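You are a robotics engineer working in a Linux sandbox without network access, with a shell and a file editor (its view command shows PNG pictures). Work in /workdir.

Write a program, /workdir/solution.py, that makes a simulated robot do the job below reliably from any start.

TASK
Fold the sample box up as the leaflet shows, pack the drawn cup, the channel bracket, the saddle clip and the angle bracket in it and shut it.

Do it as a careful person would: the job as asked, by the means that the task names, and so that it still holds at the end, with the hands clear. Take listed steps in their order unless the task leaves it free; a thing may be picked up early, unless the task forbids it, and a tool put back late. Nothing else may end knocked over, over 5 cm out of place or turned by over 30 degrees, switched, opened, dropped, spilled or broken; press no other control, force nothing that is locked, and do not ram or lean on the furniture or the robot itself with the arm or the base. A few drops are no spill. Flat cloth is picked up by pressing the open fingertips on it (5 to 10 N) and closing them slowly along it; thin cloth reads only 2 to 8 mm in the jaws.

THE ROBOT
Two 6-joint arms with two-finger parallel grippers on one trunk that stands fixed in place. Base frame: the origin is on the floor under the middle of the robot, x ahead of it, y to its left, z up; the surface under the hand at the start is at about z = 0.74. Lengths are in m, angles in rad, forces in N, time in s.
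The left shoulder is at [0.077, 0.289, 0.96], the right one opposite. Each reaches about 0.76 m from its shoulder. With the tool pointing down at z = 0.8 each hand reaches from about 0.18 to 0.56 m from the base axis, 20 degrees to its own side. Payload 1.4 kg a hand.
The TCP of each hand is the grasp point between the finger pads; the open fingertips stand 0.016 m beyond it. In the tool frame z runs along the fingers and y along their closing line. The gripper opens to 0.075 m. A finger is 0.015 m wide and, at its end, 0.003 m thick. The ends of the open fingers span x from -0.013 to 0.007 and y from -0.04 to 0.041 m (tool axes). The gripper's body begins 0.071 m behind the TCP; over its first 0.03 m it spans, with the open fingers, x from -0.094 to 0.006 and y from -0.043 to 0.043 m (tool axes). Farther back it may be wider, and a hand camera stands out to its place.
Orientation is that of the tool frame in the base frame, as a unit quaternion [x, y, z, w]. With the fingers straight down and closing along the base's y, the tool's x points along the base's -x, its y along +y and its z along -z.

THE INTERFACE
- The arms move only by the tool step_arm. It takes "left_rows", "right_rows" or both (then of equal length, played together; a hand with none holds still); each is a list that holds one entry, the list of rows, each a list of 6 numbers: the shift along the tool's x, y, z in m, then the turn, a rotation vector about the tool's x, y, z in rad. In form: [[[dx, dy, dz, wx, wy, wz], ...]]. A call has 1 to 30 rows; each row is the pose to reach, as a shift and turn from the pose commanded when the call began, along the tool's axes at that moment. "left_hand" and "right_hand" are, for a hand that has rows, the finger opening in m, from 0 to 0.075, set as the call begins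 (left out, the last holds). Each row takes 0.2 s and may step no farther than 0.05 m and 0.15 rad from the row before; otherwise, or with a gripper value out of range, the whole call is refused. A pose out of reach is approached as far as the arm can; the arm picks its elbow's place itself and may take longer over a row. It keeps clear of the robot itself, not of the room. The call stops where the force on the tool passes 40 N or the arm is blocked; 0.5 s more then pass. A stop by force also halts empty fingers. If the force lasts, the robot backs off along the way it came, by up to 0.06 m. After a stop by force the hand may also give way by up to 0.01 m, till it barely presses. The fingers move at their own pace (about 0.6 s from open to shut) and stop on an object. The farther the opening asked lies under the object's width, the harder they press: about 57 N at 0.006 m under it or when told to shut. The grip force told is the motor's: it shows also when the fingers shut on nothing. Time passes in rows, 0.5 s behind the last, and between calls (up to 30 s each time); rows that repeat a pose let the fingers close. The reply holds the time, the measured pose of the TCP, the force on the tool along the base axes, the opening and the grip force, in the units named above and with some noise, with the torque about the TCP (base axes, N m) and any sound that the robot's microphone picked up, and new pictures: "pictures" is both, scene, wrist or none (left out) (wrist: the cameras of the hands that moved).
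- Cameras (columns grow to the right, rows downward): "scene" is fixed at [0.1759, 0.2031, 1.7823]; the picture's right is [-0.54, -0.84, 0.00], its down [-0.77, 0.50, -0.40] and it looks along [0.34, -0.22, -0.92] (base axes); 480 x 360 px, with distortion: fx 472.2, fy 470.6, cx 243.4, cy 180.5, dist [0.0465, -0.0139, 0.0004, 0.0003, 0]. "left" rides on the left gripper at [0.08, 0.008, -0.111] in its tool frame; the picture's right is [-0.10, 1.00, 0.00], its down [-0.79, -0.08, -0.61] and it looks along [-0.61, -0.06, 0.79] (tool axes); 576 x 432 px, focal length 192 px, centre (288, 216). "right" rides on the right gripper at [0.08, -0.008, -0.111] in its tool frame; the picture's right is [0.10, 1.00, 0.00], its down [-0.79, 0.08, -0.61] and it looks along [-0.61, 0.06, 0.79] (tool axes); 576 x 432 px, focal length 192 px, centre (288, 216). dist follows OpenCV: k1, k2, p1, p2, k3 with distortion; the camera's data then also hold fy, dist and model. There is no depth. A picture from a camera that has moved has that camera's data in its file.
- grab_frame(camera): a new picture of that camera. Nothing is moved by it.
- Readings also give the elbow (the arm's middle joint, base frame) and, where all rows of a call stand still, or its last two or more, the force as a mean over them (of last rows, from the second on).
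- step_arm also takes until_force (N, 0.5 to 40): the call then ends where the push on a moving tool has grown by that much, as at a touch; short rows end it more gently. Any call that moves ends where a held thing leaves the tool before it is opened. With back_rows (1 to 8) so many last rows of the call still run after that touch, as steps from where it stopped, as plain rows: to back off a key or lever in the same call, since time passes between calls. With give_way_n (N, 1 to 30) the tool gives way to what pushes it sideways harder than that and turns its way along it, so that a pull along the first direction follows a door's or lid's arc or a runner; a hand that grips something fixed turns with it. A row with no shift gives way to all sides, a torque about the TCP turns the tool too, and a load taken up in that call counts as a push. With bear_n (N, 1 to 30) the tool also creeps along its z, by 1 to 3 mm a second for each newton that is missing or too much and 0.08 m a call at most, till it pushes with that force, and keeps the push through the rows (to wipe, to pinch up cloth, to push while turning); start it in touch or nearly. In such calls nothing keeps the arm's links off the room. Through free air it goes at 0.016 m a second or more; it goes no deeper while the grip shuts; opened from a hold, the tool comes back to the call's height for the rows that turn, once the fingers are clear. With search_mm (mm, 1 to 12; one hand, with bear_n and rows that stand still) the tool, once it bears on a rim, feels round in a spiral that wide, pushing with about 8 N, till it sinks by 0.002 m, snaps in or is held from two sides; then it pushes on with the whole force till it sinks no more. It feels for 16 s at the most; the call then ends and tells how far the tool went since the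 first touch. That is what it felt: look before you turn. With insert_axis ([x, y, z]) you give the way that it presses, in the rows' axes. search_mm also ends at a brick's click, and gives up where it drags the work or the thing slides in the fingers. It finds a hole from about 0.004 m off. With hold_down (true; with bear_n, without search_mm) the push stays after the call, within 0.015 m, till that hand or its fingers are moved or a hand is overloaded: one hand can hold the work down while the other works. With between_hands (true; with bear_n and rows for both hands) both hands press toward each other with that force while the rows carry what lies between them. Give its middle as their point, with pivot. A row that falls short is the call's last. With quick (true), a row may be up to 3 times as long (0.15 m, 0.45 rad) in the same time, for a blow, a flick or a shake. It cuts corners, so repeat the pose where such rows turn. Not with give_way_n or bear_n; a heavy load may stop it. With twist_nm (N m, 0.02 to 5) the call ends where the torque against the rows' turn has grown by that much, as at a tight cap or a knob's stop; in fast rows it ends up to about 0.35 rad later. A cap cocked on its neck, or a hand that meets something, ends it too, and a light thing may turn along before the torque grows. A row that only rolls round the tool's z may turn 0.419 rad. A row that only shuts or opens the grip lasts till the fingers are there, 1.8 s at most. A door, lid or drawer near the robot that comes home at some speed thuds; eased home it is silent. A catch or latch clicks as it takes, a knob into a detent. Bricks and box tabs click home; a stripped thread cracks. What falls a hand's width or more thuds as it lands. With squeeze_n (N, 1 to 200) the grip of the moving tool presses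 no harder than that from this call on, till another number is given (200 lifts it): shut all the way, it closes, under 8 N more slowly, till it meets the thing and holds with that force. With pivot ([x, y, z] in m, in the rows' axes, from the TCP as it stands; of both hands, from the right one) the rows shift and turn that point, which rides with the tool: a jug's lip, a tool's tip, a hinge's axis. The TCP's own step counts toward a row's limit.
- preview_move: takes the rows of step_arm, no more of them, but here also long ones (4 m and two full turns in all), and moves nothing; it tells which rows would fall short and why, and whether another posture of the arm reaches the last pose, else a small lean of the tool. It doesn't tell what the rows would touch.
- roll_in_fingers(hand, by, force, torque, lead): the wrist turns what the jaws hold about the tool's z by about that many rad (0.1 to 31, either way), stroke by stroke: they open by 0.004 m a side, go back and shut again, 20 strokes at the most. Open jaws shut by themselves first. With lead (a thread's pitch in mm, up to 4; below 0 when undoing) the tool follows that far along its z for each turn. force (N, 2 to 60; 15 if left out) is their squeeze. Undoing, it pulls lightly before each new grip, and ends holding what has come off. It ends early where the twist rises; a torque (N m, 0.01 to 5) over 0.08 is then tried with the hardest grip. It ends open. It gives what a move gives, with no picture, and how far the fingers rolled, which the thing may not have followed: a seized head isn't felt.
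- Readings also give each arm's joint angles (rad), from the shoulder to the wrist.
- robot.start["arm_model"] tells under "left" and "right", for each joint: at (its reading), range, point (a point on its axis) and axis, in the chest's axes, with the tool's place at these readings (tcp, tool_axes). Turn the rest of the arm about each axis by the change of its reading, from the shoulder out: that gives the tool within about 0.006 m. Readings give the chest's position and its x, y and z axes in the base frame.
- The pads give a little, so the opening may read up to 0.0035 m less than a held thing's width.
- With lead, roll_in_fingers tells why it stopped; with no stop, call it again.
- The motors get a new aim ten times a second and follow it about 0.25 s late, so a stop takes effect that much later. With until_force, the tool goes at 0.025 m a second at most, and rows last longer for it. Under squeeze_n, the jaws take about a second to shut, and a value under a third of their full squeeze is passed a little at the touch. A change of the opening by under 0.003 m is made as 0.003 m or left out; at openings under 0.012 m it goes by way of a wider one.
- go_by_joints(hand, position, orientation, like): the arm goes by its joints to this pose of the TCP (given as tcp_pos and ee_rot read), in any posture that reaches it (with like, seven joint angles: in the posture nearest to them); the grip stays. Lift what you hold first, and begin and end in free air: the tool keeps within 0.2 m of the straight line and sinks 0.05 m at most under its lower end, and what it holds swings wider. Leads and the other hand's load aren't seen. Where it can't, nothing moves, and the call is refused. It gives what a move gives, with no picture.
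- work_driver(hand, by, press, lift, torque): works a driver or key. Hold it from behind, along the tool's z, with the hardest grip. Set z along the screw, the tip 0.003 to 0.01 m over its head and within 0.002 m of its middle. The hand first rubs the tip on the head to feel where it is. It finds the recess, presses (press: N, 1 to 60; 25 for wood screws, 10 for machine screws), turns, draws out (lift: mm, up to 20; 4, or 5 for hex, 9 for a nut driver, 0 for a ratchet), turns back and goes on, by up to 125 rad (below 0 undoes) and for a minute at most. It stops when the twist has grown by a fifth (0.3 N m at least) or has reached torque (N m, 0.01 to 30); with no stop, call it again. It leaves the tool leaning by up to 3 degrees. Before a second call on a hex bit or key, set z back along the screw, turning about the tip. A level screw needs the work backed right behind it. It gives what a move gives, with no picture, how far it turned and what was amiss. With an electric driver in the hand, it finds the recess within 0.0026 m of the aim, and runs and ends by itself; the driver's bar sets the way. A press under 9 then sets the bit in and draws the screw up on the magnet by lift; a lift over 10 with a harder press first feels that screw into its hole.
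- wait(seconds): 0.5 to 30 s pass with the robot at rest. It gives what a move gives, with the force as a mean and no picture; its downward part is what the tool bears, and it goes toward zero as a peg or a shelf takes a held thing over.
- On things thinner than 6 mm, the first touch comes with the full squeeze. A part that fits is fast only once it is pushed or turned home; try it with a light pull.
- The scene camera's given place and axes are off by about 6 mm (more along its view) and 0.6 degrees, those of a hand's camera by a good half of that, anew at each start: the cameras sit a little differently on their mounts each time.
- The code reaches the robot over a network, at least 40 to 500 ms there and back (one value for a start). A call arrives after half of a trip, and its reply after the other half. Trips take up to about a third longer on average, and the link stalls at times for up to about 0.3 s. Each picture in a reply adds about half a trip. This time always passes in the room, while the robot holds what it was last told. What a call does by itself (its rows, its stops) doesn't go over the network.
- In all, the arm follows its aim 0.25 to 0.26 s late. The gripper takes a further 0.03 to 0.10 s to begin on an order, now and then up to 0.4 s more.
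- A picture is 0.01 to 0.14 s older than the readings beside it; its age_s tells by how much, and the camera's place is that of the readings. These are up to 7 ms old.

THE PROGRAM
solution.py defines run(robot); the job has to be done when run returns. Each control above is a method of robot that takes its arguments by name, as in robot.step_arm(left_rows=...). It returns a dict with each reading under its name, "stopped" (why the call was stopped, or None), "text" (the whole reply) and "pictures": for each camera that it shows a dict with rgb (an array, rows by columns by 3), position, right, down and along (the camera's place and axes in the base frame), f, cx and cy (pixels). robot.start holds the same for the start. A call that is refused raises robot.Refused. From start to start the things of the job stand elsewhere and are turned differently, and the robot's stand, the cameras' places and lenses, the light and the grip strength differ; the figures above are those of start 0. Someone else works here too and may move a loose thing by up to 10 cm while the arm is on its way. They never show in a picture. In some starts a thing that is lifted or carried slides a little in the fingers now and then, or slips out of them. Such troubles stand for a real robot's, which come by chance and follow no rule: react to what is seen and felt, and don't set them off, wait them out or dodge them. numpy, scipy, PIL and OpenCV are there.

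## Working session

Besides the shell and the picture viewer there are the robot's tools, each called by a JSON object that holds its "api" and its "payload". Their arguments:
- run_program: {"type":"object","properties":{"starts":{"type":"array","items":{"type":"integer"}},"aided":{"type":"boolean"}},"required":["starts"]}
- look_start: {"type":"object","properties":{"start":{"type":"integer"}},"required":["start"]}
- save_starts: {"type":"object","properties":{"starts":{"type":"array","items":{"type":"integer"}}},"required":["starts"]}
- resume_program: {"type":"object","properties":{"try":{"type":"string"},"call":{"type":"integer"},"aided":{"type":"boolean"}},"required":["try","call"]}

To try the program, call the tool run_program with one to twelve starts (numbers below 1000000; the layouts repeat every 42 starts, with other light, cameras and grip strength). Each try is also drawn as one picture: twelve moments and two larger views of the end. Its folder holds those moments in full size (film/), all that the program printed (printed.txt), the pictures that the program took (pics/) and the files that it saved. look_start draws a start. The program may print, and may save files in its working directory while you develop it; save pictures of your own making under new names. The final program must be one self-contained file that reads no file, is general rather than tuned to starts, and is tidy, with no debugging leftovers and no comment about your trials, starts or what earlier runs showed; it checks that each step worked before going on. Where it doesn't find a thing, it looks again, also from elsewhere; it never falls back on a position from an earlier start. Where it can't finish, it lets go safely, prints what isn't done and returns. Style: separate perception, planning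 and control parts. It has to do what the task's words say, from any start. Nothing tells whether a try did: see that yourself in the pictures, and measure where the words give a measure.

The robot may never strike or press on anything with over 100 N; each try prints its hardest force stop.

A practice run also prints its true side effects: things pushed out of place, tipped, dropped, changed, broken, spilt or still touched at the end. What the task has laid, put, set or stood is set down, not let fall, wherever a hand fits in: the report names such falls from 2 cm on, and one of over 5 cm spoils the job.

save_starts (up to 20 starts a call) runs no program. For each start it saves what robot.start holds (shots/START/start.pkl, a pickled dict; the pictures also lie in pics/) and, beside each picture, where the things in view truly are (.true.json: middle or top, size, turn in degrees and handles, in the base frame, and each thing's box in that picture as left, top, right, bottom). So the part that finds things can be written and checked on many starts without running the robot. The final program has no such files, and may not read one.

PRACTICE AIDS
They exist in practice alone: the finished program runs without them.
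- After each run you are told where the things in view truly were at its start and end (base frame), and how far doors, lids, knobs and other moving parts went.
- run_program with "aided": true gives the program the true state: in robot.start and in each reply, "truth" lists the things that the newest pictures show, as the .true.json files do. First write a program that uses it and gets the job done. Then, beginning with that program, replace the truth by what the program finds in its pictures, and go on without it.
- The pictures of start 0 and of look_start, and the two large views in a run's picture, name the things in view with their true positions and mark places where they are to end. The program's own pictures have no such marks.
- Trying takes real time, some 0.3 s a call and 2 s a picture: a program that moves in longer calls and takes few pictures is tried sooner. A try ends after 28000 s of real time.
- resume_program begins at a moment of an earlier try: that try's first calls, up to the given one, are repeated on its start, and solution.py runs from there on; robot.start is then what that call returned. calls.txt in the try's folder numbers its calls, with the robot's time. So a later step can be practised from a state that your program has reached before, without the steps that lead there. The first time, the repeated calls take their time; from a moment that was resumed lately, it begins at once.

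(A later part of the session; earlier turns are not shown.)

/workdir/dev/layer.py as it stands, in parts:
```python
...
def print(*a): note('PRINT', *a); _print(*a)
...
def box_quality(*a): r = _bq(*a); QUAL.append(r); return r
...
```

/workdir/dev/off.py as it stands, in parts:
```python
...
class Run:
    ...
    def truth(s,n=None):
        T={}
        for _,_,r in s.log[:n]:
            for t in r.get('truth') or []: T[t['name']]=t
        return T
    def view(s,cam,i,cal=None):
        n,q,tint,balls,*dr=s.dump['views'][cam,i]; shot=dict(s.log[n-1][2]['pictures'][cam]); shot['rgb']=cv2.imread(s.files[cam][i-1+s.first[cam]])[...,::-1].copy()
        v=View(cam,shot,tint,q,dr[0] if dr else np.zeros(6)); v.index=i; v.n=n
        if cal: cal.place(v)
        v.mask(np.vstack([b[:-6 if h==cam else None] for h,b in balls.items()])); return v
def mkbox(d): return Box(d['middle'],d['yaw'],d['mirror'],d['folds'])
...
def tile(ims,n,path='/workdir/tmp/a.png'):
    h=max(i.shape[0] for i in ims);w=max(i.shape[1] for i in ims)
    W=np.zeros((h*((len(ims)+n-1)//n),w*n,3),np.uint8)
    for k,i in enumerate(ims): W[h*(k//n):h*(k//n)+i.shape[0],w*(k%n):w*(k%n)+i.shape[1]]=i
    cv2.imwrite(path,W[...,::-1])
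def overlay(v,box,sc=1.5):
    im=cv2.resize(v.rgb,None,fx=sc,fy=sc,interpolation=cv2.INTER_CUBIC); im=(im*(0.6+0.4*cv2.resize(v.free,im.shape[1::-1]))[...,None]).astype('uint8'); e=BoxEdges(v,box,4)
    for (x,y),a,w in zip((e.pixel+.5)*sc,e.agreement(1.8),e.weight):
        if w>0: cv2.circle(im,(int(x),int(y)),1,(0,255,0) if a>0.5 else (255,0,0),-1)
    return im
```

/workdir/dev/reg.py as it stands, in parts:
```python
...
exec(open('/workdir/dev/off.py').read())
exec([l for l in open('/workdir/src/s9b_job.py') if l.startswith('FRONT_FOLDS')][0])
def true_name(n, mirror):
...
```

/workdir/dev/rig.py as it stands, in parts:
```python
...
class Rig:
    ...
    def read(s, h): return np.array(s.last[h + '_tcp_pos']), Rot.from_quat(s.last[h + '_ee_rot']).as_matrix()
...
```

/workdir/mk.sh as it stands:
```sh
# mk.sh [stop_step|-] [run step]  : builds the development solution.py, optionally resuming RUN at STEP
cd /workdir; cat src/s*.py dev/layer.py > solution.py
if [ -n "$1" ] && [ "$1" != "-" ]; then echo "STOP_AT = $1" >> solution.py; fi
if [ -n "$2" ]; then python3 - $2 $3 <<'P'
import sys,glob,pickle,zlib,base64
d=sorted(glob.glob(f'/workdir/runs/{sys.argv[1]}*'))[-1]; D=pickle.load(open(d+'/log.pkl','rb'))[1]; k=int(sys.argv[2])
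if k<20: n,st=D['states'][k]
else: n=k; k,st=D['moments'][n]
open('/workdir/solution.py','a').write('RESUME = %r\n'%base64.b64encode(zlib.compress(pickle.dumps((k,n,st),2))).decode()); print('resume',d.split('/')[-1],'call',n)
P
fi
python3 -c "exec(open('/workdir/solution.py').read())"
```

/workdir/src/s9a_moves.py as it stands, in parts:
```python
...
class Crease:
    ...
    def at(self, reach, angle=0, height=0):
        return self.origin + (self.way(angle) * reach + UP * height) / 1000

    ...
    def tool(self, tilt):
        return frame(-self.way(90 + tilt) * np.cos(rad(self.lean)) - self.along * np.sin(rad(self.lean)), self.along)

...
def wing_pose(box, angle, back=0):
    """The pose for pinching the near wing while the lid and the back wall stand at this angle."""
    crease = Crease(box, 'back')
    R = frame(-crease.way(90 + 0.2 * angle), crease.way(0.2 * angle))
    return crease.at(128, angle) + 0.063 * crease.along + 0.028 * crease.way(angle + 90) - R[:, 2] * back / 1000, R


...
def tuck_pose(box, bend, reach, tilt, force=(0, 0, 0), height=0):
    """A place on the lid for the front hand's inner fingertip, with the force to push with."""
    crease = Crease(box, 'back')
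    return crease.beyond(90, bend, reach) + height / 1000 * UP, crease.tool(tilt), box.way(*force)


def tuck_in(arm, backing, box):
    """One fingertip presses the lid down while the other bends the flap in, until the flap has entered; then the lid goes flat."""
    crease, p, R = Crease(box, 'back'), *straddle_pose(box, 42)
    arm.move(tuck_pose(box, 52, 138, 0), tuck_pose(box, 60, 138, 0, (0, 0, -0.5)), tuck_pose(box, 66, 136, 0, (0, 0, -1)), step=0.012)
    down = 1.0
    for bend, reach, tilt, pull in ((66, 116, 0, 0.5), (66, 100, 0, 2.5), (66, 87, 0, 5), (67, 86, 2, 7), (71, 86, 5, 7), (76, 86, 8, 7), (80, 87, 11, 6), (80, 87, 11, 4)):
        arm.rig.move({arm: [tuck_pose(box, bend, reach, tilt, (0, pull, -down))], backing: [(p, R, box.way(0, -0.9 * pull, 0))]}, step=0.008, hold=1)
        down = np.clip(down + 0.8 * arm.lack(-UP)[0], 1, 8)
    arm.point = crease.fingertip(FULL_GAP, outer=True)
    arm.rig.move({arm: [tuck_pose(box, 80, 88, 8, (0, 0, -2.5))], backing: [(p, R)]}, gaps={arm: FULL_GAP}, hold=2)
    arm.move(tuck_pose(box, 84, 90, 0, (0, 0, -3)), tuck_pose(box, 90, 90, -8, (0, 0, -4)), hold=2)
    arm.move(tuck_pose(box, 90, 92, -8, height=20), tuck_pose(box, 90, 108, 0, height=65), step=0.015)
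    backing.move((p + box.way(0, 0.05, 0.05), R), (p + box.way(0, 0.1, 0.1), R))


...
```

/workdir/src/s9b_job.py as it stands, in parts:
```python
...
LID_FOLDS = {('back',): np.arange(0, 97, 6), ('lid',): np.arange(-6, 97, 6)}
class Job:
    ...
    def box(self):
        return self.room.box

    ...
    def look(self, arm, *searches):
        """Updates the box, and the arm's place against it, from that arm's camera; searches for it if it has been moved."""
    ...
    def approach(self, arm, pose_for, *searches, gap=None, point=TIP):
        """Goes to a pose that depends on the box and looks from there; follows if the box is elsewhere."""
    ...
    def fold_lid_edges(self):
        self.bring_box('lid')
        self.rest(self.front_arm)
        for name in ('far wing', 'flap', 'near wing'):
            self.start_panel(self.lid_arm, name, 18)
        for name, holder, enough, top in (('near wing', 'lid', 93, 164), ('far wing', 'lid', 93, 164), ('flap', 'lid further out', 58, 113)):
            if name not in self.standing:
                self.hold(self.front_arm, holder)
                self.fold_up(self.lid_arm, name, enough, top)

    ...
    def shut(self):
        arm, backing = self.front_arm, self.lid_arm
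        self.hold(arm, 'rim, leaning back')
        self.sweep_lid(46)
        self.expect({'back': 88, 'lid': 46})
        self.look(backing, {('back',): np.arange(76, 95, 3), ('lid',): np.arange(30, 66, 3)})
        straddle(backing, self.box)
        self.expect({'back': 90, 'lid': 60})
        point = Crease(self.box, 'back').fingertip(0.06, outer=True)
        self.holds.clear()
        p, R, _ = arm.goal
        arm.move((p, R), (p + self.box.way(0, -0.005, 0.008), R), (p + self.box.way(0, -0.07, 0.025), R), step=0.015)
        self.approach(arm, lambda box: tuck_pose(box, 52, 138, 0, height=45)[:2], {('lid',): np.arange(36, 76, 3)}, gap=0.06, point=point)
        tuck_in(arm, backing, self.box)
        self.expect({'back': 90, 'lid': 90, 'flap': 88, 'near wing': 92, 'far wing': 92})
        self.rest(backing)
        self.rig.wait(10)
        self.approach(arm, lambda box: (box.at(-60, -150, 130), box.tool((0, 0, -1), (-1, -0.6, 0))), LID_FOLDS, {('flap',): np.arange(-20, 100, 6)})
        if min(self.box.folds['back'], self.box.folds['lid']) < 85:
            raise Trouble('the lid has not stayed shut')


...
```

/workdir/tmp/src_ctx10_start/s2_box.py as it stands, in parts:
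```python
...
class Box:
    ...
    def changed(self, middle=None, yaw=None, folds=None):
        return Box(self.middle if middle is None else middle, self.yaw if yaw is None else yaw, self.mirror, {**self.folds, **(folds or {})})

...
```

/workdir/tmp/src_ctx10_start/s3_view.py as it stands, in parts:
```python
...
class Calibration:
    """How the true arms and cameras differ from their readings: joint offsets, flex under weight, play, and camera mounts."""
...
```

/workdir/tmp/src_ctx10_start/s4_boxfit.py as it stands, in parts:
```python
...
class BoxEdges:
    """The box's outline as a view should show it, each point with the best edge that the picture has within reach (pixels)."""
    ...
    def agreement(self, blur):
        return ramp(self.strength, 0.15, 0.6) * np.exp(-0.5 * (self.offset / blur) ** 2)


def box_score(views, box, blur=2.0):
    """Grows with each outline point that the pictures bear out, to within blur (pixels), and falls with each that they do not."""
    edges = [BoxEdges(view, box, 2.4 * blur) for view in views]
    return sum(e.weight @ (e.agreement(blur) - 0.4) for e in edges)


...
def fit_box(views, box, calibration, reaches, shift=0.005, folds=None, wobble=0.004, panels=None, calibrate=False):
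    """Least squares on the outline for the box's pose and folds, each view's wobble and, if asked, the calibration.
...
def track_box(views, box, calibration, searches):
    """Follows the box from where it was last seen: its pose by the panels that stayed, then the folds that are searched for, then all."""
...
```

{"api": "resume_program", "payload": {"try": "058_start40", "call": 823, "aided": true}}

```text
start 40: the program ran to its end; ended at 1524 s after 43 calls; force stops 0; side effects: none; picture: runs/059_start40/film.png
truly, at the start (base frame, m): sample box middle [0.407, -0.031, 0.741], turned -6.0 degrees; drawn cup middle [0.383, -0.358, 0.749], turned 87.0 degrees; sample box inside top [0.407, -0.029, 0.743], turned -6.0 degrees; channel bracket middle [0.32, -0.323, 0.749], turned 113.0 degrees; saddle clip middle [0.374, 0.359, 0.749], turned -81.0 degrees; angle bracket middle [0.492, 0.403, 0.749], turned 139.0 degrees; sample box left front ear middle [0.284, -0.126, 0.741], turned to -0.0 degrees (shut 90.0, open 0.0); sample box front wall middle [0.395, -0.137, 0.741], turned to -0.0 degrees (shut 90.0, open 0.0); sample box left side middle [0.295, -0.019, 0.741], turned to 0.0 degrees (shut 90.0, open 0.0); sample box wall top middle [0.392, -0.166, 0.741], turned to -0.0 degrees (shut 90.0, open 0.0); sample box inner wall middle [0.389, -0.194, 0.741], turned to -0.0 degrees (shut 90.0, open 0.0); sample box left back ear middle [0.307, 0.087, 0.741], turned to 0.0 degrees (shut 90.0, open 0.0); sample box left lid wing middle [0.328, 0.191, 0.741], turned to 0.0 degrees (shut 90.0, open 0.0); sample box right front ear middle [0.507, -0.149, 0.741], turned to -0.0 degrees (shut 90.0, open 0.0); sample box back wall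 middle [0.418, 0.076, 0.741], turned to -0.0 degrees (shut 90.0, open 0.0); sample box right side middle [0.518, -0.042, 0.741], turned to 0.0 degrees (shut 90.0, open 0.0)
truly, at the end (base frame, m): sample box middle [0.372, -0.024, 0.741], turned -1.0 degrees; sample box inside top [0.372, -0.022, 0.743], turned -1.0 degrees; channel bracket middle [0.338, -0.049, 0.752], turned 125.0 degrees; sample box wall top middle [0.371, -0.102, 0.793], turned to 84.8 degrees (shut 90.0, open 0.0); sample box left front ear middle [0.314, -0.101, 0.767], turned to 89.6 degrees (shut 90.0, open 0.0); sample box front wall middle [0.371, -0.105, 0.767], turned to 89.5 degrees (shut 90.0, open 0.0); sample box inner wall middle [0.371, -0.098, 0.768], turned to 94.4 degrees (shut 90.0, open 0.0); sample box lid flap middle [0.372, -0.095, 0.765], turned to 87.9 degrees (shut 90.0, open 0.0); sample box left back ear middle [0.315, 0.056, 0.767], turned to 89.7 degrees (shut 90.0, open 0.0); sample box back wall middle [0.373, 0.058, 0.767], turned to 90.1 degrees (shut 90.0, open 0.0); sample box left side middle [0.286, -0.022, 0.767], turned to 89.5 degrees (shut 90.0, open 0.0); sample box left lid wing middle [0.291, -0.02, 0.77], turned to 90.8 degrees (shut 90.0, open 0.0); sample box lid middle [0.372, -0.019, 0.789], turned to 92.3 degrees (shut 90.0, open 0.0)
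truly, parts that move: sample box left front ear turns from 90 (shut) to 0 (open) degrees: -0 at the start, -0 to 90.2 on the way, 89.6 at the end; sample box front wall turns from 90 (shut) to 0 (open) degrees: -0 at the start, -0 to 90.5 on the way, 89.5 at the end; sample box left side turns from 90 (shut) to 0 (open) degrees: 0 at the start, 0 to 89.5 on the way, 89.5 at the end; sample box wall top turns from 90 (shut) to 0 (open) degrees: -0 at the start, -0 to 84.9 on the way, 84.8 at the end; sample box inner wall turns from 90 (shut) to 0 (open) degrees: -0 at the start, -0 to 101.5 on the way, 94.4 at the end; sample box left back ear turns from 90 (shut) to 0 (open) degrees: 0 at the start, 0 to 161.3 on the way, 89.7 at the end; sample box left lid wing turns from 90 (shut) to 0 (open) degrees: 0 at the start, 0 to 98 on the way, 90.8 at the end; sample box right front ear turns from 90 (shut) to 0 (open) degrees: -0 at the start, -0 to -0 on the way, -0 at the end
Trying to shut the lid: the lid has not stayed shut
```

```bash
cd /workdir; cat runs/059*/notes.txt | cut -c1-200;  X=1 python3 tmp/lg.py 059 r 836 872 bw lid fl lw rw 2>&1 | tail -45
```

```text
[823 t1438] === 9 shut the lid
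[825 t1439] look l1 q0.85:162 at 379,-19,-0 err -2,1,0 w2 fr=91 ri=93(85) in=90(94) ba=45 li=5(6) fl=65(64) ns=87(89) nfe=86 nbe=95(95) nw=96(91) fs=88(89) ffe=86 fbe=94(94) fw=101(100)
[827 t1448] sweep 46
[837 t1462] look l2 q0.81:167 at 380,-23,0 err 1,-4,1 w1 ri=93(85) ba=89(91) li=47(45) nw=96(91)
[837 t1462] straddle
[843 t1476] look r1 q0.87:161 at 381,-22,-0 err 1,-2,0 w2 ri=93(85) li=64(61) nw=96(91)
[843 t1476] tuck_in
[860 t1512] look r2 q0.78:95 at 382,-17,-0 err 2,2,0 w0 ri=93(85) ba=92 li=53(92) fl=76(88) nw=92(91) fw=92(99)
[860 t1512] PRINT Trying to shut the lid: the lid has not stayed shut
[860 t1512] let_go
[866 t1524] cpu 7
836 s0 G 40,-76,55 at 38,-74,52 F 0,4,-18 ft 1,-1,17 g0 rot 0,0,0 ap51 sl0.60 | 91,45,64,91,100
838 s0 G 40,-76,55 at 39,-74,52 F 0,4,-18 ft 0,-1,18 g0 rot 0,0,-1 ap93 sl0.60 | 91,45,64,91,100
839 s0 G 40,-76,55 at 39,-74,52 F 0,4,-18 ft 1,-1,17 g0 rot 0,0,-1 ap119 sl0.60 | 91,45,64,91,100
840 s0 G 40,-76,55 at 39,-74,52 F 0,4,-18 ft 0,0,18 g0 rot 0,0,-1 ap104 sl0.60 | 91,61,64,91,100
841 s13 G 41,-146,80 at 41,-146,79 F 0,0,0 ft 0,1,0 g0 rot 0,0,0 ap172 sl0.56 | 91,61,64,91,100
842 s15 G -13,-30,184 at -11,-30,186 F 0,0,0 ft 2,0,-1 g60 rot 0,-1,0 ap83 sl0.46 | 91,61,64,91,100
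844 s8 G -13,-45,109 at -16,-46,108 F 0,0,-1 ft -1,0,2 g60 rot 0,0,0 ap70 sl0.75 | 91,66,64,91,100
845 s4 G -13,-27,101 at -14,-25,101 F 0,0,-1 ft -1,-1,1 g60 rot 0,0,0 ap61 sl0.76 | 91,66,64,91,100
846 s3 G -13,-12,95 at -13,-8,95 F 0,2,-1 ft -2,-3,1 g60 rot -1,0,0 ap41 sl0.76 | 90,67,90,91,100
847 s3 G -13,0,89 at -13,4,91 F 0,5,-1 ft -3,-7,2 g60 rot -1,0,1 ap31 sl0.77 | 86,72,113,91,100
848 s2 G -13,0,88 at -15,6,89 F 0,7,-1 ft 2,-3,2 g60 rot -1,0,0 ap29 sl0.81 | 86,73,113,91,100
849 s2 G -13,-2,82 at -15,3,84 F 0,7,-2 ft 2,-4,1 g60 rot -1,0,0 ap32 sl0.89 | 86,76,113,91,100
850 s2 G -13,-5,75 at -14,1,78 F 0,7,-2 ft 2,-5,3 g60 rot -1,0,0 ap34 sl0.97 | 86,79,112,91,100
851 s2 G -13,-7,69 at -15,-1,71 F 0,6,-3 ft 1,-2,2 g60 rot -1,0,0 ap37 sl1.06 | 87,83,112,91,100
852 s2 G -13,-7,69 at -14,-3,71 F 0,4,-4 ft 2,-1,2 g60 rot -1,0,0 ap38 sl1.06 | 87,83,112,91,100
853 s4 G -13,-8,69 at -12,-4,69 F 0,0,-2 ft -1,-1,1 g75 rot -1,0,0 ap38 sl1.02 | 88,82,93,91,100
854 s6 G -13,-11,54 at -14,-10,51 F 0,0,-4 ft -2,-2,2 g75 rot 0,0,0 ap23 sl0.76 | 90,92,88,91,100
855 s6 G -13,-29,119 at -12,-27,118 F 0,0,0 ft 4,4,1 g75 rot 0,0,0 ap69 sl0.71 | 90,92,88,91,99
856 s0 G -13,-29,119 at -13,-28,118 F 0,0,0 ft 2,1,0 g75 rot 0,0,0 ap139 sl0.71 | 90,92,88,91,99
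857 s0 G -13,-29,119 at -13,-28,118 F 0,0,0 ft 2,1,0 g75 rot 0,0,0 ap383 sl0.71 | 90,92,88,91,99
858 w0 G -13,-29,119 at -13,-29,118 F 0,0,0 ft 2,1,0 g75 rot 0,0,0 ap382 sl0.71 | 90,92,88,91,99
859 s10 G -58,-153,130 at -62,-154,130 F 0,0,0 ft 4,2,-1 g75 rot 0,1,0 ap440 sl0.55 | 90,92,88,91,99
861 s0 G -58,-153,130 at -62,-155,130 F 0,0,0 ft 2,1,0 g75 rot 0,0,0 ap439 sl0.55 | 90,92,88,91,99
862 s0 G -58,-153,130 at -62,-155,130 F 0,0,0 ft 2,1,0 g75 rot 0,0,0 ap443 sl0.55 | 90,92,88,91,99
863 s3 G -62,-155,130 at -64,-156,130 F 0,0,0 ft 2,2,0 g75 rot 0,0,0 ap444 sl0.55 | 90,92,88,91,99
864 s5 G -61,-155,200 at -60,-155,201 F 0,0,0 ft -1,0,-2 g75 rot 0,0,0 ap438 sl0.27 | 90,92,88,91,99
865 s0 G -61,-155,200 at -61,-155,201 F 0,0,0 ft 0,-1,-1 g75 rot 0,0,0 ap438 sl0.27 | 90,92,88,91,99
866 s13 G -77,-402,170 at -78,-401,167 F 0,0,0 ft 0,0,2 g75 rot 0,0,0 ap565 sl0.65 | 90,92,88,91,99
```

```bash
cd /workdir; cat tmp/v1.py; python3 tmp/v1.py 059 r1 r2
```

```text
import sys
exec(open('/workdir/dev/off.py').read())
r=Run(sys.argv[1]); cal=Calibration(); cal.values[:]=r.dump['cal']; ims=[]
for tag in sys.argv[2:]:
    cam={'r':'right','l':'left','s':'scene'}[tag[0]]; i=int(tag[1:])
    n,seen,before,searches,after=next(l for l in r.dump['looks'] if (cam,i) in [tuple(x) for x in l[1]])
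    v=r.view(cam,i,cal); b=mkbox(after); fit_box([v],b,cal,(4,3),shift=1e-4,wobble=0.004); ims.append(overlay(v,b,1.3 if cam!='scene' else 1.56))
tile(ims,2)
```

View /workdir/tmp/a.png

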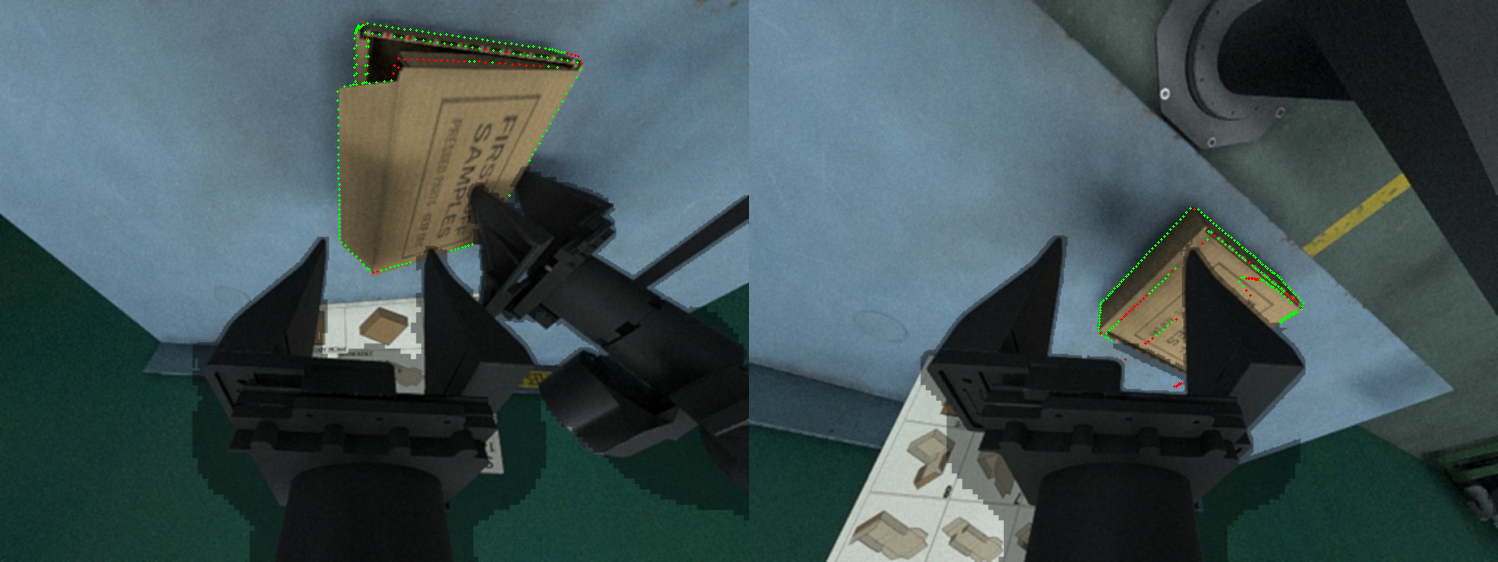

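```bash
cd /workdir; python3 - <<'E'
def sub(f,a,b):
    s=open(f).read(); assert s.count(a)==1,(f,a,s.count(a)); open(f,'w').write(s.replace(a,b))
M='src/s9a_moves.py'; J='src/s9b_job.py'
sub(M,"tuck_pose(box, 90, 108, 0, height=65), step=0.015)","tuck_pose(box, 90, 108, 0, height=65), tuck_pose(box, 90, 130, 0, height=145), step=0.015)")
sub(J,"""        self.approach(arm, lambda box: (box.at(-60, -150, 130), box.tool((0, 0, -1), (-1, -0.6, 0))), LID_FOLDS, {('flap',): np.arange(-20, 100, 6)})
""","""        self.look(arm, LID_FOLDS, {('flap',): np.arange(-20, 100, 6)})
""")
E
sh mk.sh - 058 823; echo "MAX_TRIES=1; BIAS=[0,-5,3]" >> solution.py
```

```text
resume 058_start40 call 823
```

{"api": "resume_program", "payload": {"try": "058_start40", "call": 823, "aided": true}}

```text
start 40: the program ran to its end; ended at 1523 s after 42 calls; force stops 0; side effects: none; picture: runs/060_start40/film.png
truly, at the start (base frame, m): sample box middle [0.407, -0.031, 0.741], turned -6.0 degrees; drawn cup middle [0.383, -0.358, 0.749], turned 87.0 degrees; sample box inside top [0.407, -0.029, 0.743], turned -6.0 degrees; channel bracket middle [0.32, -0.323, 0.749], turned 113.0 degrees; saddle clip middle [0.374, 0.359, 0.749], turned -81.0 degrees; angle bracket middle [0.492, 0.403, 0.749], turned 139.0 degrees; sample box left front ear middle [0.284, -0.126, 0.741], turned to -0.0 degrees (shut 90.0, open 0.0); sample box front wall middle [0.395, -0.137, 0.741], turned to -0.0 degrees (shut 90.0, open 0.0); sample box left side middle [0.295, -0.019, 0.741], turned to 0.0 degrees (shut 90.0, open 0.0); sample box wall top middle [0.392, -0.166, 0.741], turned to -0.0 degrees (shut 90.0, open 0.0); sample box inner wall middle [0.389, -0.194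, 0.741], turned to -0.0 degrees (shut 90.0, open 0.0); sample box left back ear middle [0.307, 0.087, 0.741], turned to 0.0 degrees (shut 90.0, open 0.0); sample box left lid wing middle [0.328, 0.191, 0.741], turned to 0.0 degrees (shut 90.0, open 0.0); sample box right front ear middle [0.507, -0.149, 0.741], turned to -0.0 degrees (shut 90.0, open 0.0); sample box back wall middle [0.418, 0.076, 0.741], turned to -0.0 degrees (shut 90.0, open 0.0); sample box right side middle [0.518, -0.042, 0.741], turned to 0.0 degrees (shut 90.0, open 0.0)
truly, at the end (base frame, m): sample box middle [0.371, -0.03, 0.741], turned -1.0 degrees; channel bracket middle [0.337, -0.056, 0.752], turned 125.0 degrees; sample box wall top middle [0.371, -0.109, 0.793], turned to 84.9 degrees (shut 90.0, open 0.0); sample box front wall middle [0.371, -0.112, 0.767], turned to 89.5 degrees (shut 90.0, open 0.0); sample box inner wall middle [0.371, -0.105, 0.768], turned to 94.3 degrees (shut 90.0, open 0.0); sample box lid flap middle [0.371, -0.101, 0.777], turned to 89.5 degrees (shut 90.0, open 0.0); sample box left back ear middle [0.314, 0.047, 0.767], turned to 93.9 degrees (shut 90.0, open 0.0); sample box back wall middle [0.372, 0.052, 0.767], turned to 87.9 degrees (shut 90.0, open 0.0); sample box left lid wing middle [0.29, -0.027, 0.776], turned to 90.8 degrees (shut 90.0, open 0.0); sample box left side middle [0.284, -0.029, 0.767], turned to 89.2 degrees (shut 90.0, open 0.0); sample box lid middle [0.371, -0.023, 0.795], turned to 90.0 degrees (shut 90.0, open 0.0)
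truly, parts that move: sample box left front ear turns from 90 (shut) to 0 (open) degrees: -0 at the start, -0 to -0 on the way, -0 at the end; sample box front wall turns from 90 (shut) to 0 (open) degrees: -0 at the start, -0 to 90.5 on the way, 89.5 at the end; sample box left side turns from 90 (shut) to 0 (open) degrees: 0 at the start, 0 to 89.2 on the way, 89.2 at the end; sample box wall top turns from 90 (shut) to 0 (open) degrees: -0 at the start, -0 to 84.9 on the way, 84.9 at the end; sample box inner wall turns from 90 (shut) to 0 (open) degrees: -0 at the start, -0 to 94.5 on the way, 94.3 at the end; sample box left back ear turns from 90 (shut) to 0 (open) degrees: 0 at the start, 0 to 95 on the way, 93.9 at the end; sample box left lid wing turns from 90 (shut) to 0 (open) degrees: 0 at the start, 0 to 90.8 on the way, 90.8 at the end; sample box right front ear turns from 90 (shut) to 0 (open) degrees: -0 at the start, -0 to -0 on the way, -0 at the end
The box is folded, packed and shut.
```

```bash
cd /workdir; tail -6 runs/060*/notes.txt | cut -c1-200;  X=1 python3 tmp/lg.py 060 r 844 858 bw lid fl lw rw 2>&1 | tail -45; sh mk.sh - 058 823; echo "MAX_TRIES=1; BIAS=[0,5,-3]" >> solution.py
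```

```text
[843 t1477] look r1 q0.87:161 at 381,-22,0 err 1,-2,0 w2 ri=93(85) li=64(61) nw=96(91)
[843 t1477] tuck_in
[859 t1511] look r2 q0.95:149 at 381,-25,0 err 2,1,1 w0 ri=93(85) ba=88(88) li=98(90) fl=88(90) nw=92(91) fw=92(100)
[859 t1511] let_go
[865 t1523] PRINT The box is folded, packed and shut.
[865 t1523] cpu 7
844 s8 G -15,-47,112 at -18,-47,110 F 0,0,-1 ft 0,1,2 g60 rot 0,0,0 ap75 sl0.75 | 91,66,64,91,100
845 s4 G -15,-29,104 at -16,-27,103 F 0,0,-1 ft -1,-1,1 g60 rot 0,0,0 ap66 sl0.75 | 91,66,64,91,100
846 s3 G -15,-14,98 at -14,-9,98 F 0,2,-1 ft -2,-3,0 g60 rot -1,0,0 ap46 sl0.76 | 90,66,82,91,100
847 s3 G -15,-2,92 at -15,5,93 F 0,5,-1 ft -3,-5,1 g60 rot -1,0,0 ap31 sl0.77 | 90,66,114,91,100
848 s2 G -15,-2,91 at -16,8,94 F 0,7,-1 ft 2,-3,2 g60 rot -2,0,0 ap29 sl0.82 | 88,69,116,91,100
849 s2 G -15,-4,85 at -15,5,87 F 0,7,-2 ft 1,-5,3 g60 rot -1,-1,0 ap31 sl0.90 | 88,72,115,91,100
850 s2 G -15,-6,78 at -15,3,79 F 0,7,-3 ft 2,-2,2 g60 rot -2,0,0 ap33 sl0.98 | 88,77,114,91,100
851 s2 G -15,-9,72 at -15,1,74 F 0,6,-3 ft 3,0,0 g60 rot -2,0,0 ap37 sl1.07 | 87,81,114,91,100
852 s2 G -15,-9,72 at -14,0,74 F 0,4,-3 ft 2,0,1 g60 rot -2,0,0 ap38 sl1.07 | 88,81,114,91,100
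853 s4 G -15,-10,72 at -15,-7,72 F 0,0,-2 ft -3,0,1 g75 rot -1,0,0 ap45 sl1.00 | 88,80,95,91,100
854 s6 G -15,-13,57 at -16,-11,56 F 0,0,-4 ft -2,-3,4 g75 rot -1,0,0 ap30 sl0.76 | 91,89,91,91,100
855 s12 G -15,-53,202 at -14,-53,201 F 0,0,0 ft -1,0,-1 g75 rot 0,0,0 ap139 sl0.42 | 88,90,90,91,100
856 s0 G -15,-53,202 at -15,-54,200 F 0,0,0 ft 0,0,-1 g75 rot 0,0,0 ap181 sl0.41 | 88,90,90,91,100
857 s0 G -15,-53,202 at -14,-53,202 F 0,0,0 ft 0,0,-1 g75 rot 0,0,0 ap407 sl0.41 | 88,90,90,91,100
858 w0 G -15,-53,202 at -14,-53,203 F 0,0,0 ft 0,0,0 g75 rot 0,0,0 ap406 sl0.41 | 88,90,90,91,100
resume 058_start40 call 823
```

{"api": "resume_program", "payload": {"try": "058_start40", "call": 823, "aided": true}}

```text
start 40: the program ran to its end; ended at 1522 s after 42 calls; force stops 0; side effects: none; picture: runs/061_start40/film.png
truly, at the start (base frame, m): sample box middle [0.407, -0.031, 0.741], turned -6.0 degrees; drawn cup middle [0.383, -0.358, 0.749], turned 87.0 degrees; sample box inside top [0.407, -0.029, 0.743], turned -6.0 degrees; channel bracket middle [0.32, -0.323, 0.749], turned 113.0 degrees; saddle clip middle [0.374, 0.359, 0.749], turned -81.0 degrees; angle bracket middle [0.492, 0.403, 0.749], turned 139.0 degrees; sample box left front ear middle [0.284, -0.126, 0.741], turned to -0.0 degrees (shut 90.0, open 0.0); sample box front wall middle [0.395, -0.137, 0.741], turned to -0.0 degrees (shut 90.0, open 0.0); sample box left side middle [0.295, -0.019, 0.741], turned to 0.0 degrees (shut 90.0, open 0.0); sample box wall top middle [0.392, -0.166, 0.741], turned to -0.0 degrees (shut 90.0, open 0.0); sample box inner wall middle [0.389, -0.194, 0.741], turned to -0.0 degrees (shut 90.0, open 0.0); sample box left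 back ear middle [0.307, 0.087, 0.741], turned to 0.0 degrees (shut 90.0, open 0.0); sample box left lid wing middle [0.328, 0.191, 0.741], turned to 0.0 degrees (shut 90.0, open 0.0); sample box right front ear middle [0.507, -0.149, 0.741], turned to -0.0 degrees (shut 90.0, open 0.0); sample box back wall middle [0.418, 0.076, 0.741], turned to -0.0 degrees (shut 90.0, open 0.0); sample box right side middle [0.518, -0.042, 0.741], turned to 0.0 degrees (shut 90.0, open 0.0)
truly, at the end (base frame, m): sample box middle [0.372, -0.022, 0.741], turned -1.0 degrees; channel bracket middle [0.338, -0.048, 0.752], turned 125.0 degrees; sample box wall top middle [0.371, -0.101, 0.793], turned to 84.9 degrees (shut 90.0, open 0.0); sample box left front ear middle [0.314, -0.1, 0.767], turned to 89.6 degrees (shut 90.0, open 0.0); sample box front wall middle [0.371, -0.104, 0.767], turned to 89.5 degrees (shut 90.0, open 0.0); sample box inner wall middle [0.371, -0.097, 0.768], turned to 94.3 degrees (shut 90.0, open 0.0); sample box lid flap middle [0.371, -0.093, 0.765], turned to 87.3 degrees (shut 90.0, open 0.0); sample box left back ear middle [0.315, 0.056, 0.767], turned to 91.0 degrees (shut 90.0, open 0.0); sample box back wall middle [0.373, 0.06, 0.767], turned to 89.7 degrees (shut 90.0, open 0.0); sample box left side middle [0.286, -0.021, 0.767], turned to 89.6 degrees (shut 90.0, open 0.0); sample box left lid wing middle [0.291, -0.018, 0.769], turned to 90.8 degrees (shut 90.0, open 0.0); sample box lid middle [0.372, -0.017, 0.789], turned to 92.8 degrees (shut 90.0, open 0.0)
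truly, parts that move: sample box left front ear turns from 90 (shut) to 0 (open) degrees: -0 at the start, -0 to 90.2 on the way, 89.6 at the end; sample box front wall turns from 90 (shut) to 0 (open) degrees: -0 at the start, -0 to 90.5 on the way, 89.5 at the end; sample box left side turns from 90 (shut) to 0 (open) degrees: 0 at the start, 0 to 89.6 on the way, 89.6 at the end; sample box wall top turns from 90 (shut) to 0 (open) degrees: -0 at the start, -0 to 85 on the way, 84.9 at the end; sample box inner wall turns from 90 (shut) to 0 (open) degrees: -0 at the start, -0 to 94.5 on the way, 94.3 at the end; sample box left back ear turns from 90 (shut) to 0 (open) degrees: 0 at the start, 0 to 95 on the way, 91 at the end; sample box left lid wing turns from 90 (shut) to 0 (open) degrees: 0 at the start, 0 to 90.8 on the way, 90.8 at the end; sample box right front ear turns from 90 (shut) to 0 (open) degrees: -0 at the start, -0 to -0 on the way, -0 at the end
Trying to shut the lid: the lid has not stayed shut
```

```bash
cd /workdir; tail -6 runs/061*/notes.txt | cut -c1-200;  X=1 python3 tmp/lg.py 061 r 844 858 bw lid fl lw rw 2>&1 | tail -45
```

```text
[843 t1477] look r1 q0.84:156 at 381,-20,0 err 1,-0,1 w1 ri=93(85) li=62(61) nw=96(91)
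[843 t1477] tuck_in
[859 t1511] look r2 q0.81:179 at 382,-17,0 err 3,1,0 w0 ri=93(85) ba=91(90) li=42(93) fl=84(87) nw=92(91) fw=92(99)
[859 t1511] PRINT Trying to shut the lid: the lid has not stayed shut
[859 t1511] let_go
[865 t1522] cpu 7
844 s9 G -15,-37,106 at -18,-38,105 F 0,0,-1 ft 0,1,2 g60 rot 0,0,0 ap64 sl0.76 | 91,66,64,91,100
845 s4 G -15,-19,98 at -15,-18,97 F 0,0,-1 ft -2,-3,0 g60 rot 0,0,0 ap55 sl0.76 | 89,68,64,91,100
846 s3 G -15,-4,92 at -15,-3,91 F 0,3,-1 ft 0,-2,1 g60 rot 0,0,0 ap38 sl0.75 | 87,71,93,91,100
847 s3 G -15,8,86 at -15,5,88 F 0,5,-1 ft -3,-8,3 g60 rot 0,0,0 ap30 sl0.75 | 85,73,110,91,100
848 s2 G -15,8,85 at -16,7,86 F 0,7,-1 ft 2,-4,3 g60 rot 0,0,0 ap29 sl0.79 | 86,75,110,91,100
849 s2 G -15,6,79 at -16,5,82 F 0,7,-2 ft 2,-6,4 g60 rot 0,0,0 ap31 sl0.87 | 86,77,110,91,100
850 s2 G -15,4,72 at -16,2,75 F 0,7,-3 ft 2,-6,5 g60 rot 0,0,0 ap34 sl0.96 | 86,81,110,91,99
851 s2 G -15,1,66 at -16,1,70 F 0,6,-3 ft 2,-6,5 g60 rot 0,0,0 ap36 sl1.03 | 87,84,110,91,99
852 s2 G -15,1,66 at -15,0,69 F 0,4,-4 ft 2,-4,5 g60 rot 0,0,0 ap38 sl1.04 | 87,84,110,91,99
853 s4 G -15,0,66 at -14,2,67 F 0,0,-2 ft -2,-1,2 g75 rot 0,0,0 ap35 sl1.01 | 87,85,92,91,99
854 s6 G -15,-3,51 at -16,-2,51 F 0,0,-4 ft -2,-4,5 g74 rot 0,0,0 ap20 sl0.75 | 90,93,88,91,99
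855 s12 G -15,-43,196 at -15,-43,195 F 0,0,0 ft 0,1,-2 g74 rot 0,0,0 ap128 sl0.43 | 90,93,87,91,99
856 s0 G -15,-43,196 at -15,-43,195 F 0,0,0 ft -1,1,-1 g74 rot 0,0,0 ap170 sl0.43 | 90,93,87,91,99
857 s0 G -15,-43,196 at -15,-43,195 F 0,0,0 ft 0,0,-1 g74 rot 0,0,0 ap395 sl0.43 | 90,93,87,91,99
858 w0 G -15,-43,196 at -14,-44,196 F 0,0,0 ft 1,0,0 g74 rot 0,0,0 ap396 sl0.43 | 90,93,87,91,99
```

```bash
cd /workdir; cat > tmp/q2.py <<'E'
exec(open('/workdir/dev/off.py').read())
ims=[]
for run in ('060','061'):
    r=Run(run); cal=Calibration(); cal.values[:]=r.dump['cal']
    n,seen,before,searches,after=r.dump['looks'][-1]
    for b in (mkbox(before),mkbox(after)):
        v=r.view(*seen[0],cal); b=fit_box([v],b,cal,(8,5,4,3),shift=0.003,wobble=0.004); print(run,b.folds['lid'],box_quality([v],b),box_score([v],b),box_score([v],b,4)); ims.append(overlay(v,b,1.3)[:400,150:600])
tile(ims,4)
E
python3 tmp/q2.py; cat src/s3_view.py
```

```text
060 90.06606426563484 (np.float64(0.8416708359995378), np.float64(143.48145349396736)) 65.74303339684285 74.92957071280024
060 97.88942784908183 (np.float64(0.9341763028694052), np.float64(152.67121808566262)) 83.45876984429545 85.93909684408854
061 90.01853554599822 (np.float64(0.8579371870106665), np.float64(148.14478385393394)) 70.40991414976482 80.20808214260302
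061 41.94895610377155 (np.float64(0.7857697444764027), np.float64(187.83182523077676)) 74.76646794986807 82.00935407321681
# ======================================================================================== perception: pictures

CARD_TINT = np.array([0.69, 0.03])


def tints(rgb):
    """How red against blue, and how green, each pixel is, whatever its brightness."""
    r, g, b = np.moveaxis(np.log(rgb + 8), -1, 0)
    return r - b, g - (r + b) / 2


def table_tint(pictures):
    """A camera's colour cast: the common bluish tint that has the card's tint at its known distance."""
    rgb = np.vstack([cv2.blur(picture, (3, 3))[::2, ::2].reshape(-1, 3) for picture in pictures]).astype(np.float32)
    red, green = tints(rgb[rgb.max(1) > 70])
    counts, reds, greens = np.histogram2d(red, green, (170, 30), ((-0.7, 1.0), (-0.1, 0.2)))
    counts = cv2.GaussianBlur(counts, (0, 0), 3, sigmaY=2) ** 0.5
    di, dj = np.round(CARD_TINT * 100).astype(int)
    score = counts[:62, :-dj] * (counts[di:di + 62, dj:] + 0.1)
    i, j = np.unravel_index(score.argmax(), score.shape)
    return np.array([reds[i], greens[j]]) + 0.005


def ramp(x, low, high):
    return np.clip((x - low) / (high - low), 0, 1)


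def pick(image, pixels, beyond=0.0):
    """The image's values at pixel places that have any shape."""
    grid = np.clip(pixels, -9, 9999).astype(np.float32).reshape(-1, max(1, pixels.shape[-2]), 2)
    if not grid.size:
        return np.zeros(pixels.shape[:-1] + image.shape[2:])
    values = cv2.remap(image, grid, None, cv2.INTER_LINEAR, borderValue=(beyond,) * 4)
    return values.reshape(pixels.shape[:-1] + image.shape[2:])


class View:
    """A picture with its camera's pose (eye, R) and with what each pixel seems to show."""

    def __init__(self, camera, shot, tint, joints=None, drift=None):
        self.camera, self.joints, self.drift, self.wobble = camera, joints, drift, np.zeros(6)
        self.told = np.array(shot['position'], float), np.column_stack([shot['right'], shot['down'], shot['along']])
        self.eye, self.R = self.told
        self.focal, self.centre = np.array([shot['f'], shot.get('fy', shot['f'])]), np.array([shot['cx'], shot['cy']]) - 0.5
        self.rgb = shot['rgb']
        if shot.get('dist') is not None:
            matrix = np.vstack([np.c_[np.diag(self.focal), self.centre], (0, 0, 1)])
            self.rgb = cv2.undistort(self.rgb, matrix, np.array(shot['dist'], float))
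        rgb = cv2.GaussianBlur(self.rgb.astype(np.float32), (0, 0), 0.7)
        red, green = tints(cv2.GaussianBlur(rgb, (0, 0), 0.7))
        self.hue = ((red - tint[0]) / CARD_TINT[0]).astype(np.float32)
        plain = ramp(abs(green - tint[1] - CARD_TINT[1] * self.hue), 0.13, 0.07)
        self.bright = rgb.mean(2)
        self.card = (ramp(self.hue, 0.62, 0.8) * plain * ramp(self.bright, 12, 24)).astype(np.float32)
        self.table = (ramp(self.hue, 0.3, 0.15) * plain * ramp(self.bright, 25, 45)).astype(np.float32)
        not_card = rgb[..., 2] + 8 - (rgb[..., 0] + 8) * np.exp(-tint[0] - CARD_TINT[0])
        self.layers = np.dstack([self.card, self.table, not_card, np.log(self.bright + 8)]).astype(np.float32)
        self.free, self.edge_ways = np.ones_like(self.card), None

    def mask(self, balls):
        """Marks the pixels in which the robot, given as spheres, is in the way."""
        rows, columns = self.card.shape
        rays = self.rays(np.dstack(np.meshgrid(np.arange(1.5, columns, 4), np.arange(1.5, rows, 4))))
        to_ball = balls[:, :3] - self.eye
        cosine = np.sqrt(np.maximum(1 - ((balls[:, 3] + 0.004) / np.linalg.norm(to_ball, axis=1)) ** 2, 0))
        hidden = (rays @ (to_ball / np.linalg.norm(to_ball, axis=1)[:, None]).T > cosine).any(2)
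        hidden = cv2.resize(hidden.astype(np.uint8), (columns, rows), interpolation=cv2.INTER_NEAREST)
        surely_work = cv2.erode(((self.card + self.table > 0.8) & (self.bright > 50)).astype(np.uint8), np.ones((7, 7)))
        self.free = ((hidden == 0) | (surely_work == 1)).astype(np.float32)

    def rays(self, pixels):
        flat = (pixels - self.centre) / self.focal
        rays = np.concatenate([flat, np.ones_like(flat[..., :1])], -1) @ self.R.T
        return rays / np.linalg.norm(rays, axis=-1, keepdims=True)

    def project(self, places):
        seen = (places - self.eye) @ self.R
        depth = seen[..., 2:]
        return np.where(depth > 0.02, self.centre + self.focal * seen[..., :2] / np.maximum(depth, 0.02), -999)

    def pixel_slope(self, places, normals):
        """How fast each place's pixel moves along its normal in the picture when the place moves in the room."""
        seen = (places - self.eye) @ self.R
        scaled = normals * self.focal / seen[:, 2:]
        return np.c_[scaled, -(scaled * seen[:, :2]).sum(1) / seen[:, 2]] @ self.R.T


class Calibration:
    """How the true arms and cameras differ from their readings: joint offsets, flex under weight, play, and camera mounts."""
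    PARTS = {'left': slice(0, 12), 'right': slice(12, 24), 'scene': slice(24, 30), 'flex': slice(30, 36)}
    FLEX = np.array([0.0, 0.0011, 0.0034, 0.007, 0.012, 0.0])
    PLAY = np.array([0.0024, 0.0, 0.0, 0.0, 0.0, 0.0])
    SPREAD = np.r_[([0.03] * 6 + [0.003] * 3 + [0.005] * 3) * 2, [0.008] * 3, [0.01] * 3, 1e-6, 0.0006, 0.001, 0.004, 0.006, 0.001]

    def __init__(self):
        self.values = np.zeros(36)

    def joint_error(self, hand, q, drift):
        """True angles less read ones; drift tells, from -1 to 1, which way each joint last moved."""
        flex = (self.FLEX + self.values[self.PARTS['flex']]) * Posture(hand, q).weight_torque()
        return self.values[self.PARTS[hand]][:6] + flex - self.PLAY * drift

    def place(self, view):
        """Puts the view's camera where it truly was. Returns how it shifts and turns with the values, and with the view's own wobble."""
        eye, R = view.told
        part = self.PARTS[view.camera]
        own, slope = self.values[part], np.zeros((6, 36))
        if view.camera == 'scene':
            wobble_slope = np.eye(6) * 0.3
            own = own + wobble_slope @ view.wobble
            view.eye, view.R = eye + own[:3], rotation(own[3:]) @ R
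            slope[:, part] = np.eye(6)
            return slope, wobble_slope
        read = Posture(view.camera, view.joints)
        true = Posture(view.camera, view.joints + self.joint_error(view.camera, view.joints, view.drift) + view.wobble)
        view.eye = true.p + true.R @ (read.R.T @ (eye - read.p) + own[6:9])
        view.R = true.R @ rotation(own[9:]) @ read.R.T @ R
        jacobian = true.jacobian(view.eye)
        slope[:, part] = np.c_[jacobian, np.kron(np.eye(2), true.R)]
        slope[:, self.PARTS['flex']] = jacobian * read.weight_torque()
        return slope, jacobian
```

View /workdir/tmp/a.png

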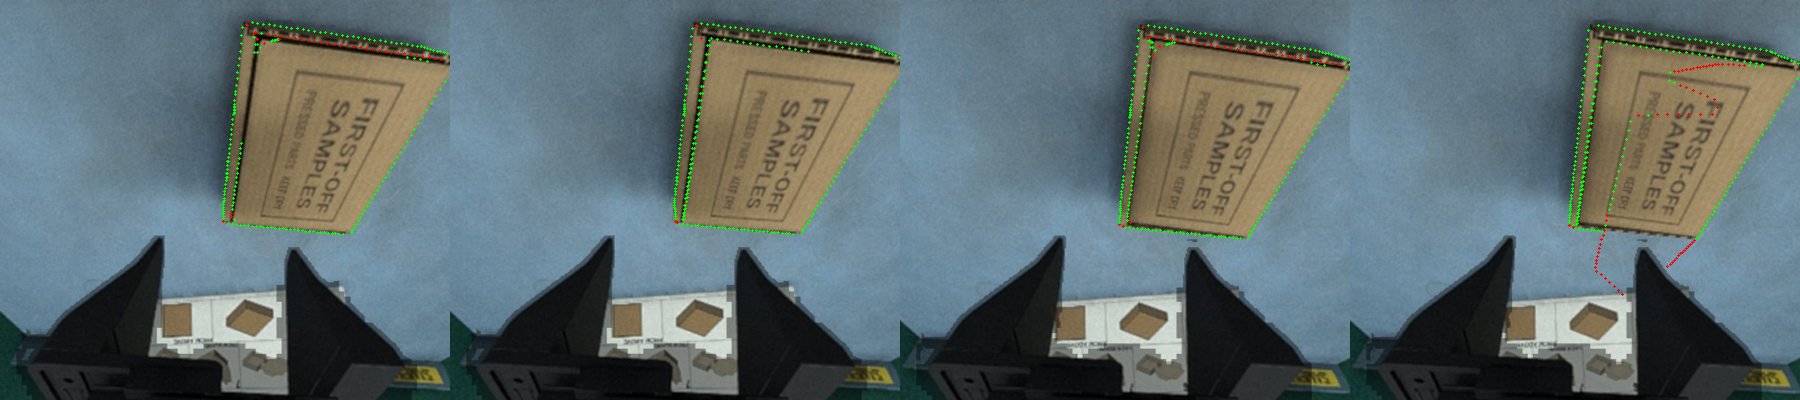

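```bash
cd /workdir; cat > tmp/q2.py <<'E'
exec(open('/workdir/dev/off.py').read())
def oq(v,box):
    e=BoxEdges(v,box,5); w=e.weight*e.on_table; return w@e.agreement(2.5)/(w.sum()+1),w.sum()
for run,k in (('060',-1),('061',-1),('059',-1),('059',-2),('061',-2),('058',-8),('058',-7),('058',-6),('058',-5)):
    r=Run(run); cal=Calibration(); cal.values[:]=r.dump['cal']
    n,seen,before,searches,after=r.dump['looks'][k]
    b=mkbox(after).changed(folds={'back':90,'lid':90,'flap':88,'near wing':92,'far wing':92})
    v=r.view(*seen[0],cal); b=track_box([v],b,cal,()); print(run,seen,r.truth(n)['sample box lid']['now'],b.folds['lid'],np.round(box_quality([v],b),2),np.round(oq(v,b),2))
E
python3 tmp/q2.py
```

```text
060 [('right', 2)] 90.0 91.3045858540963 [  0.95 131.44] [  0.96 112.15]
061 [('right', 2)] 92.8 91.12974147915878 [  0.96 127.75] [  0.97 108.37]
059 [('right', 2)] 92.3 90.53448256080456 [ 0.87 69.98] [ 0.89 55.83]
059 [('right', 1)] 61.4 93.0257112452059 [  0.64 178.05] [  0.72 123.76]
061 [('right', 1)] 60.8 92.84080623489332 [  0.64 177.8 ] [  0.72 124.67]
058 [('right', 12), ('scene', 1), ('left', 16)] 38.3 88.5649725495753 [  0.82 179.09] [  0.85 138.59]
058 [('right', 13)] 42.4 90.93264064135919 [  0.82 169.99] [  0.84 127.37]
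058 [('right', 14), ('scene', 2), ('left', 17)] 28.2 90.95169268750948 [ 0.54 89.13] [ 0.5  63.45]
058 [('right', 15), ('scene', 3), ('left', 18)] 28.2 89.82393880547656 [ 0.79 82.31] [ 0.78 63.56]
```

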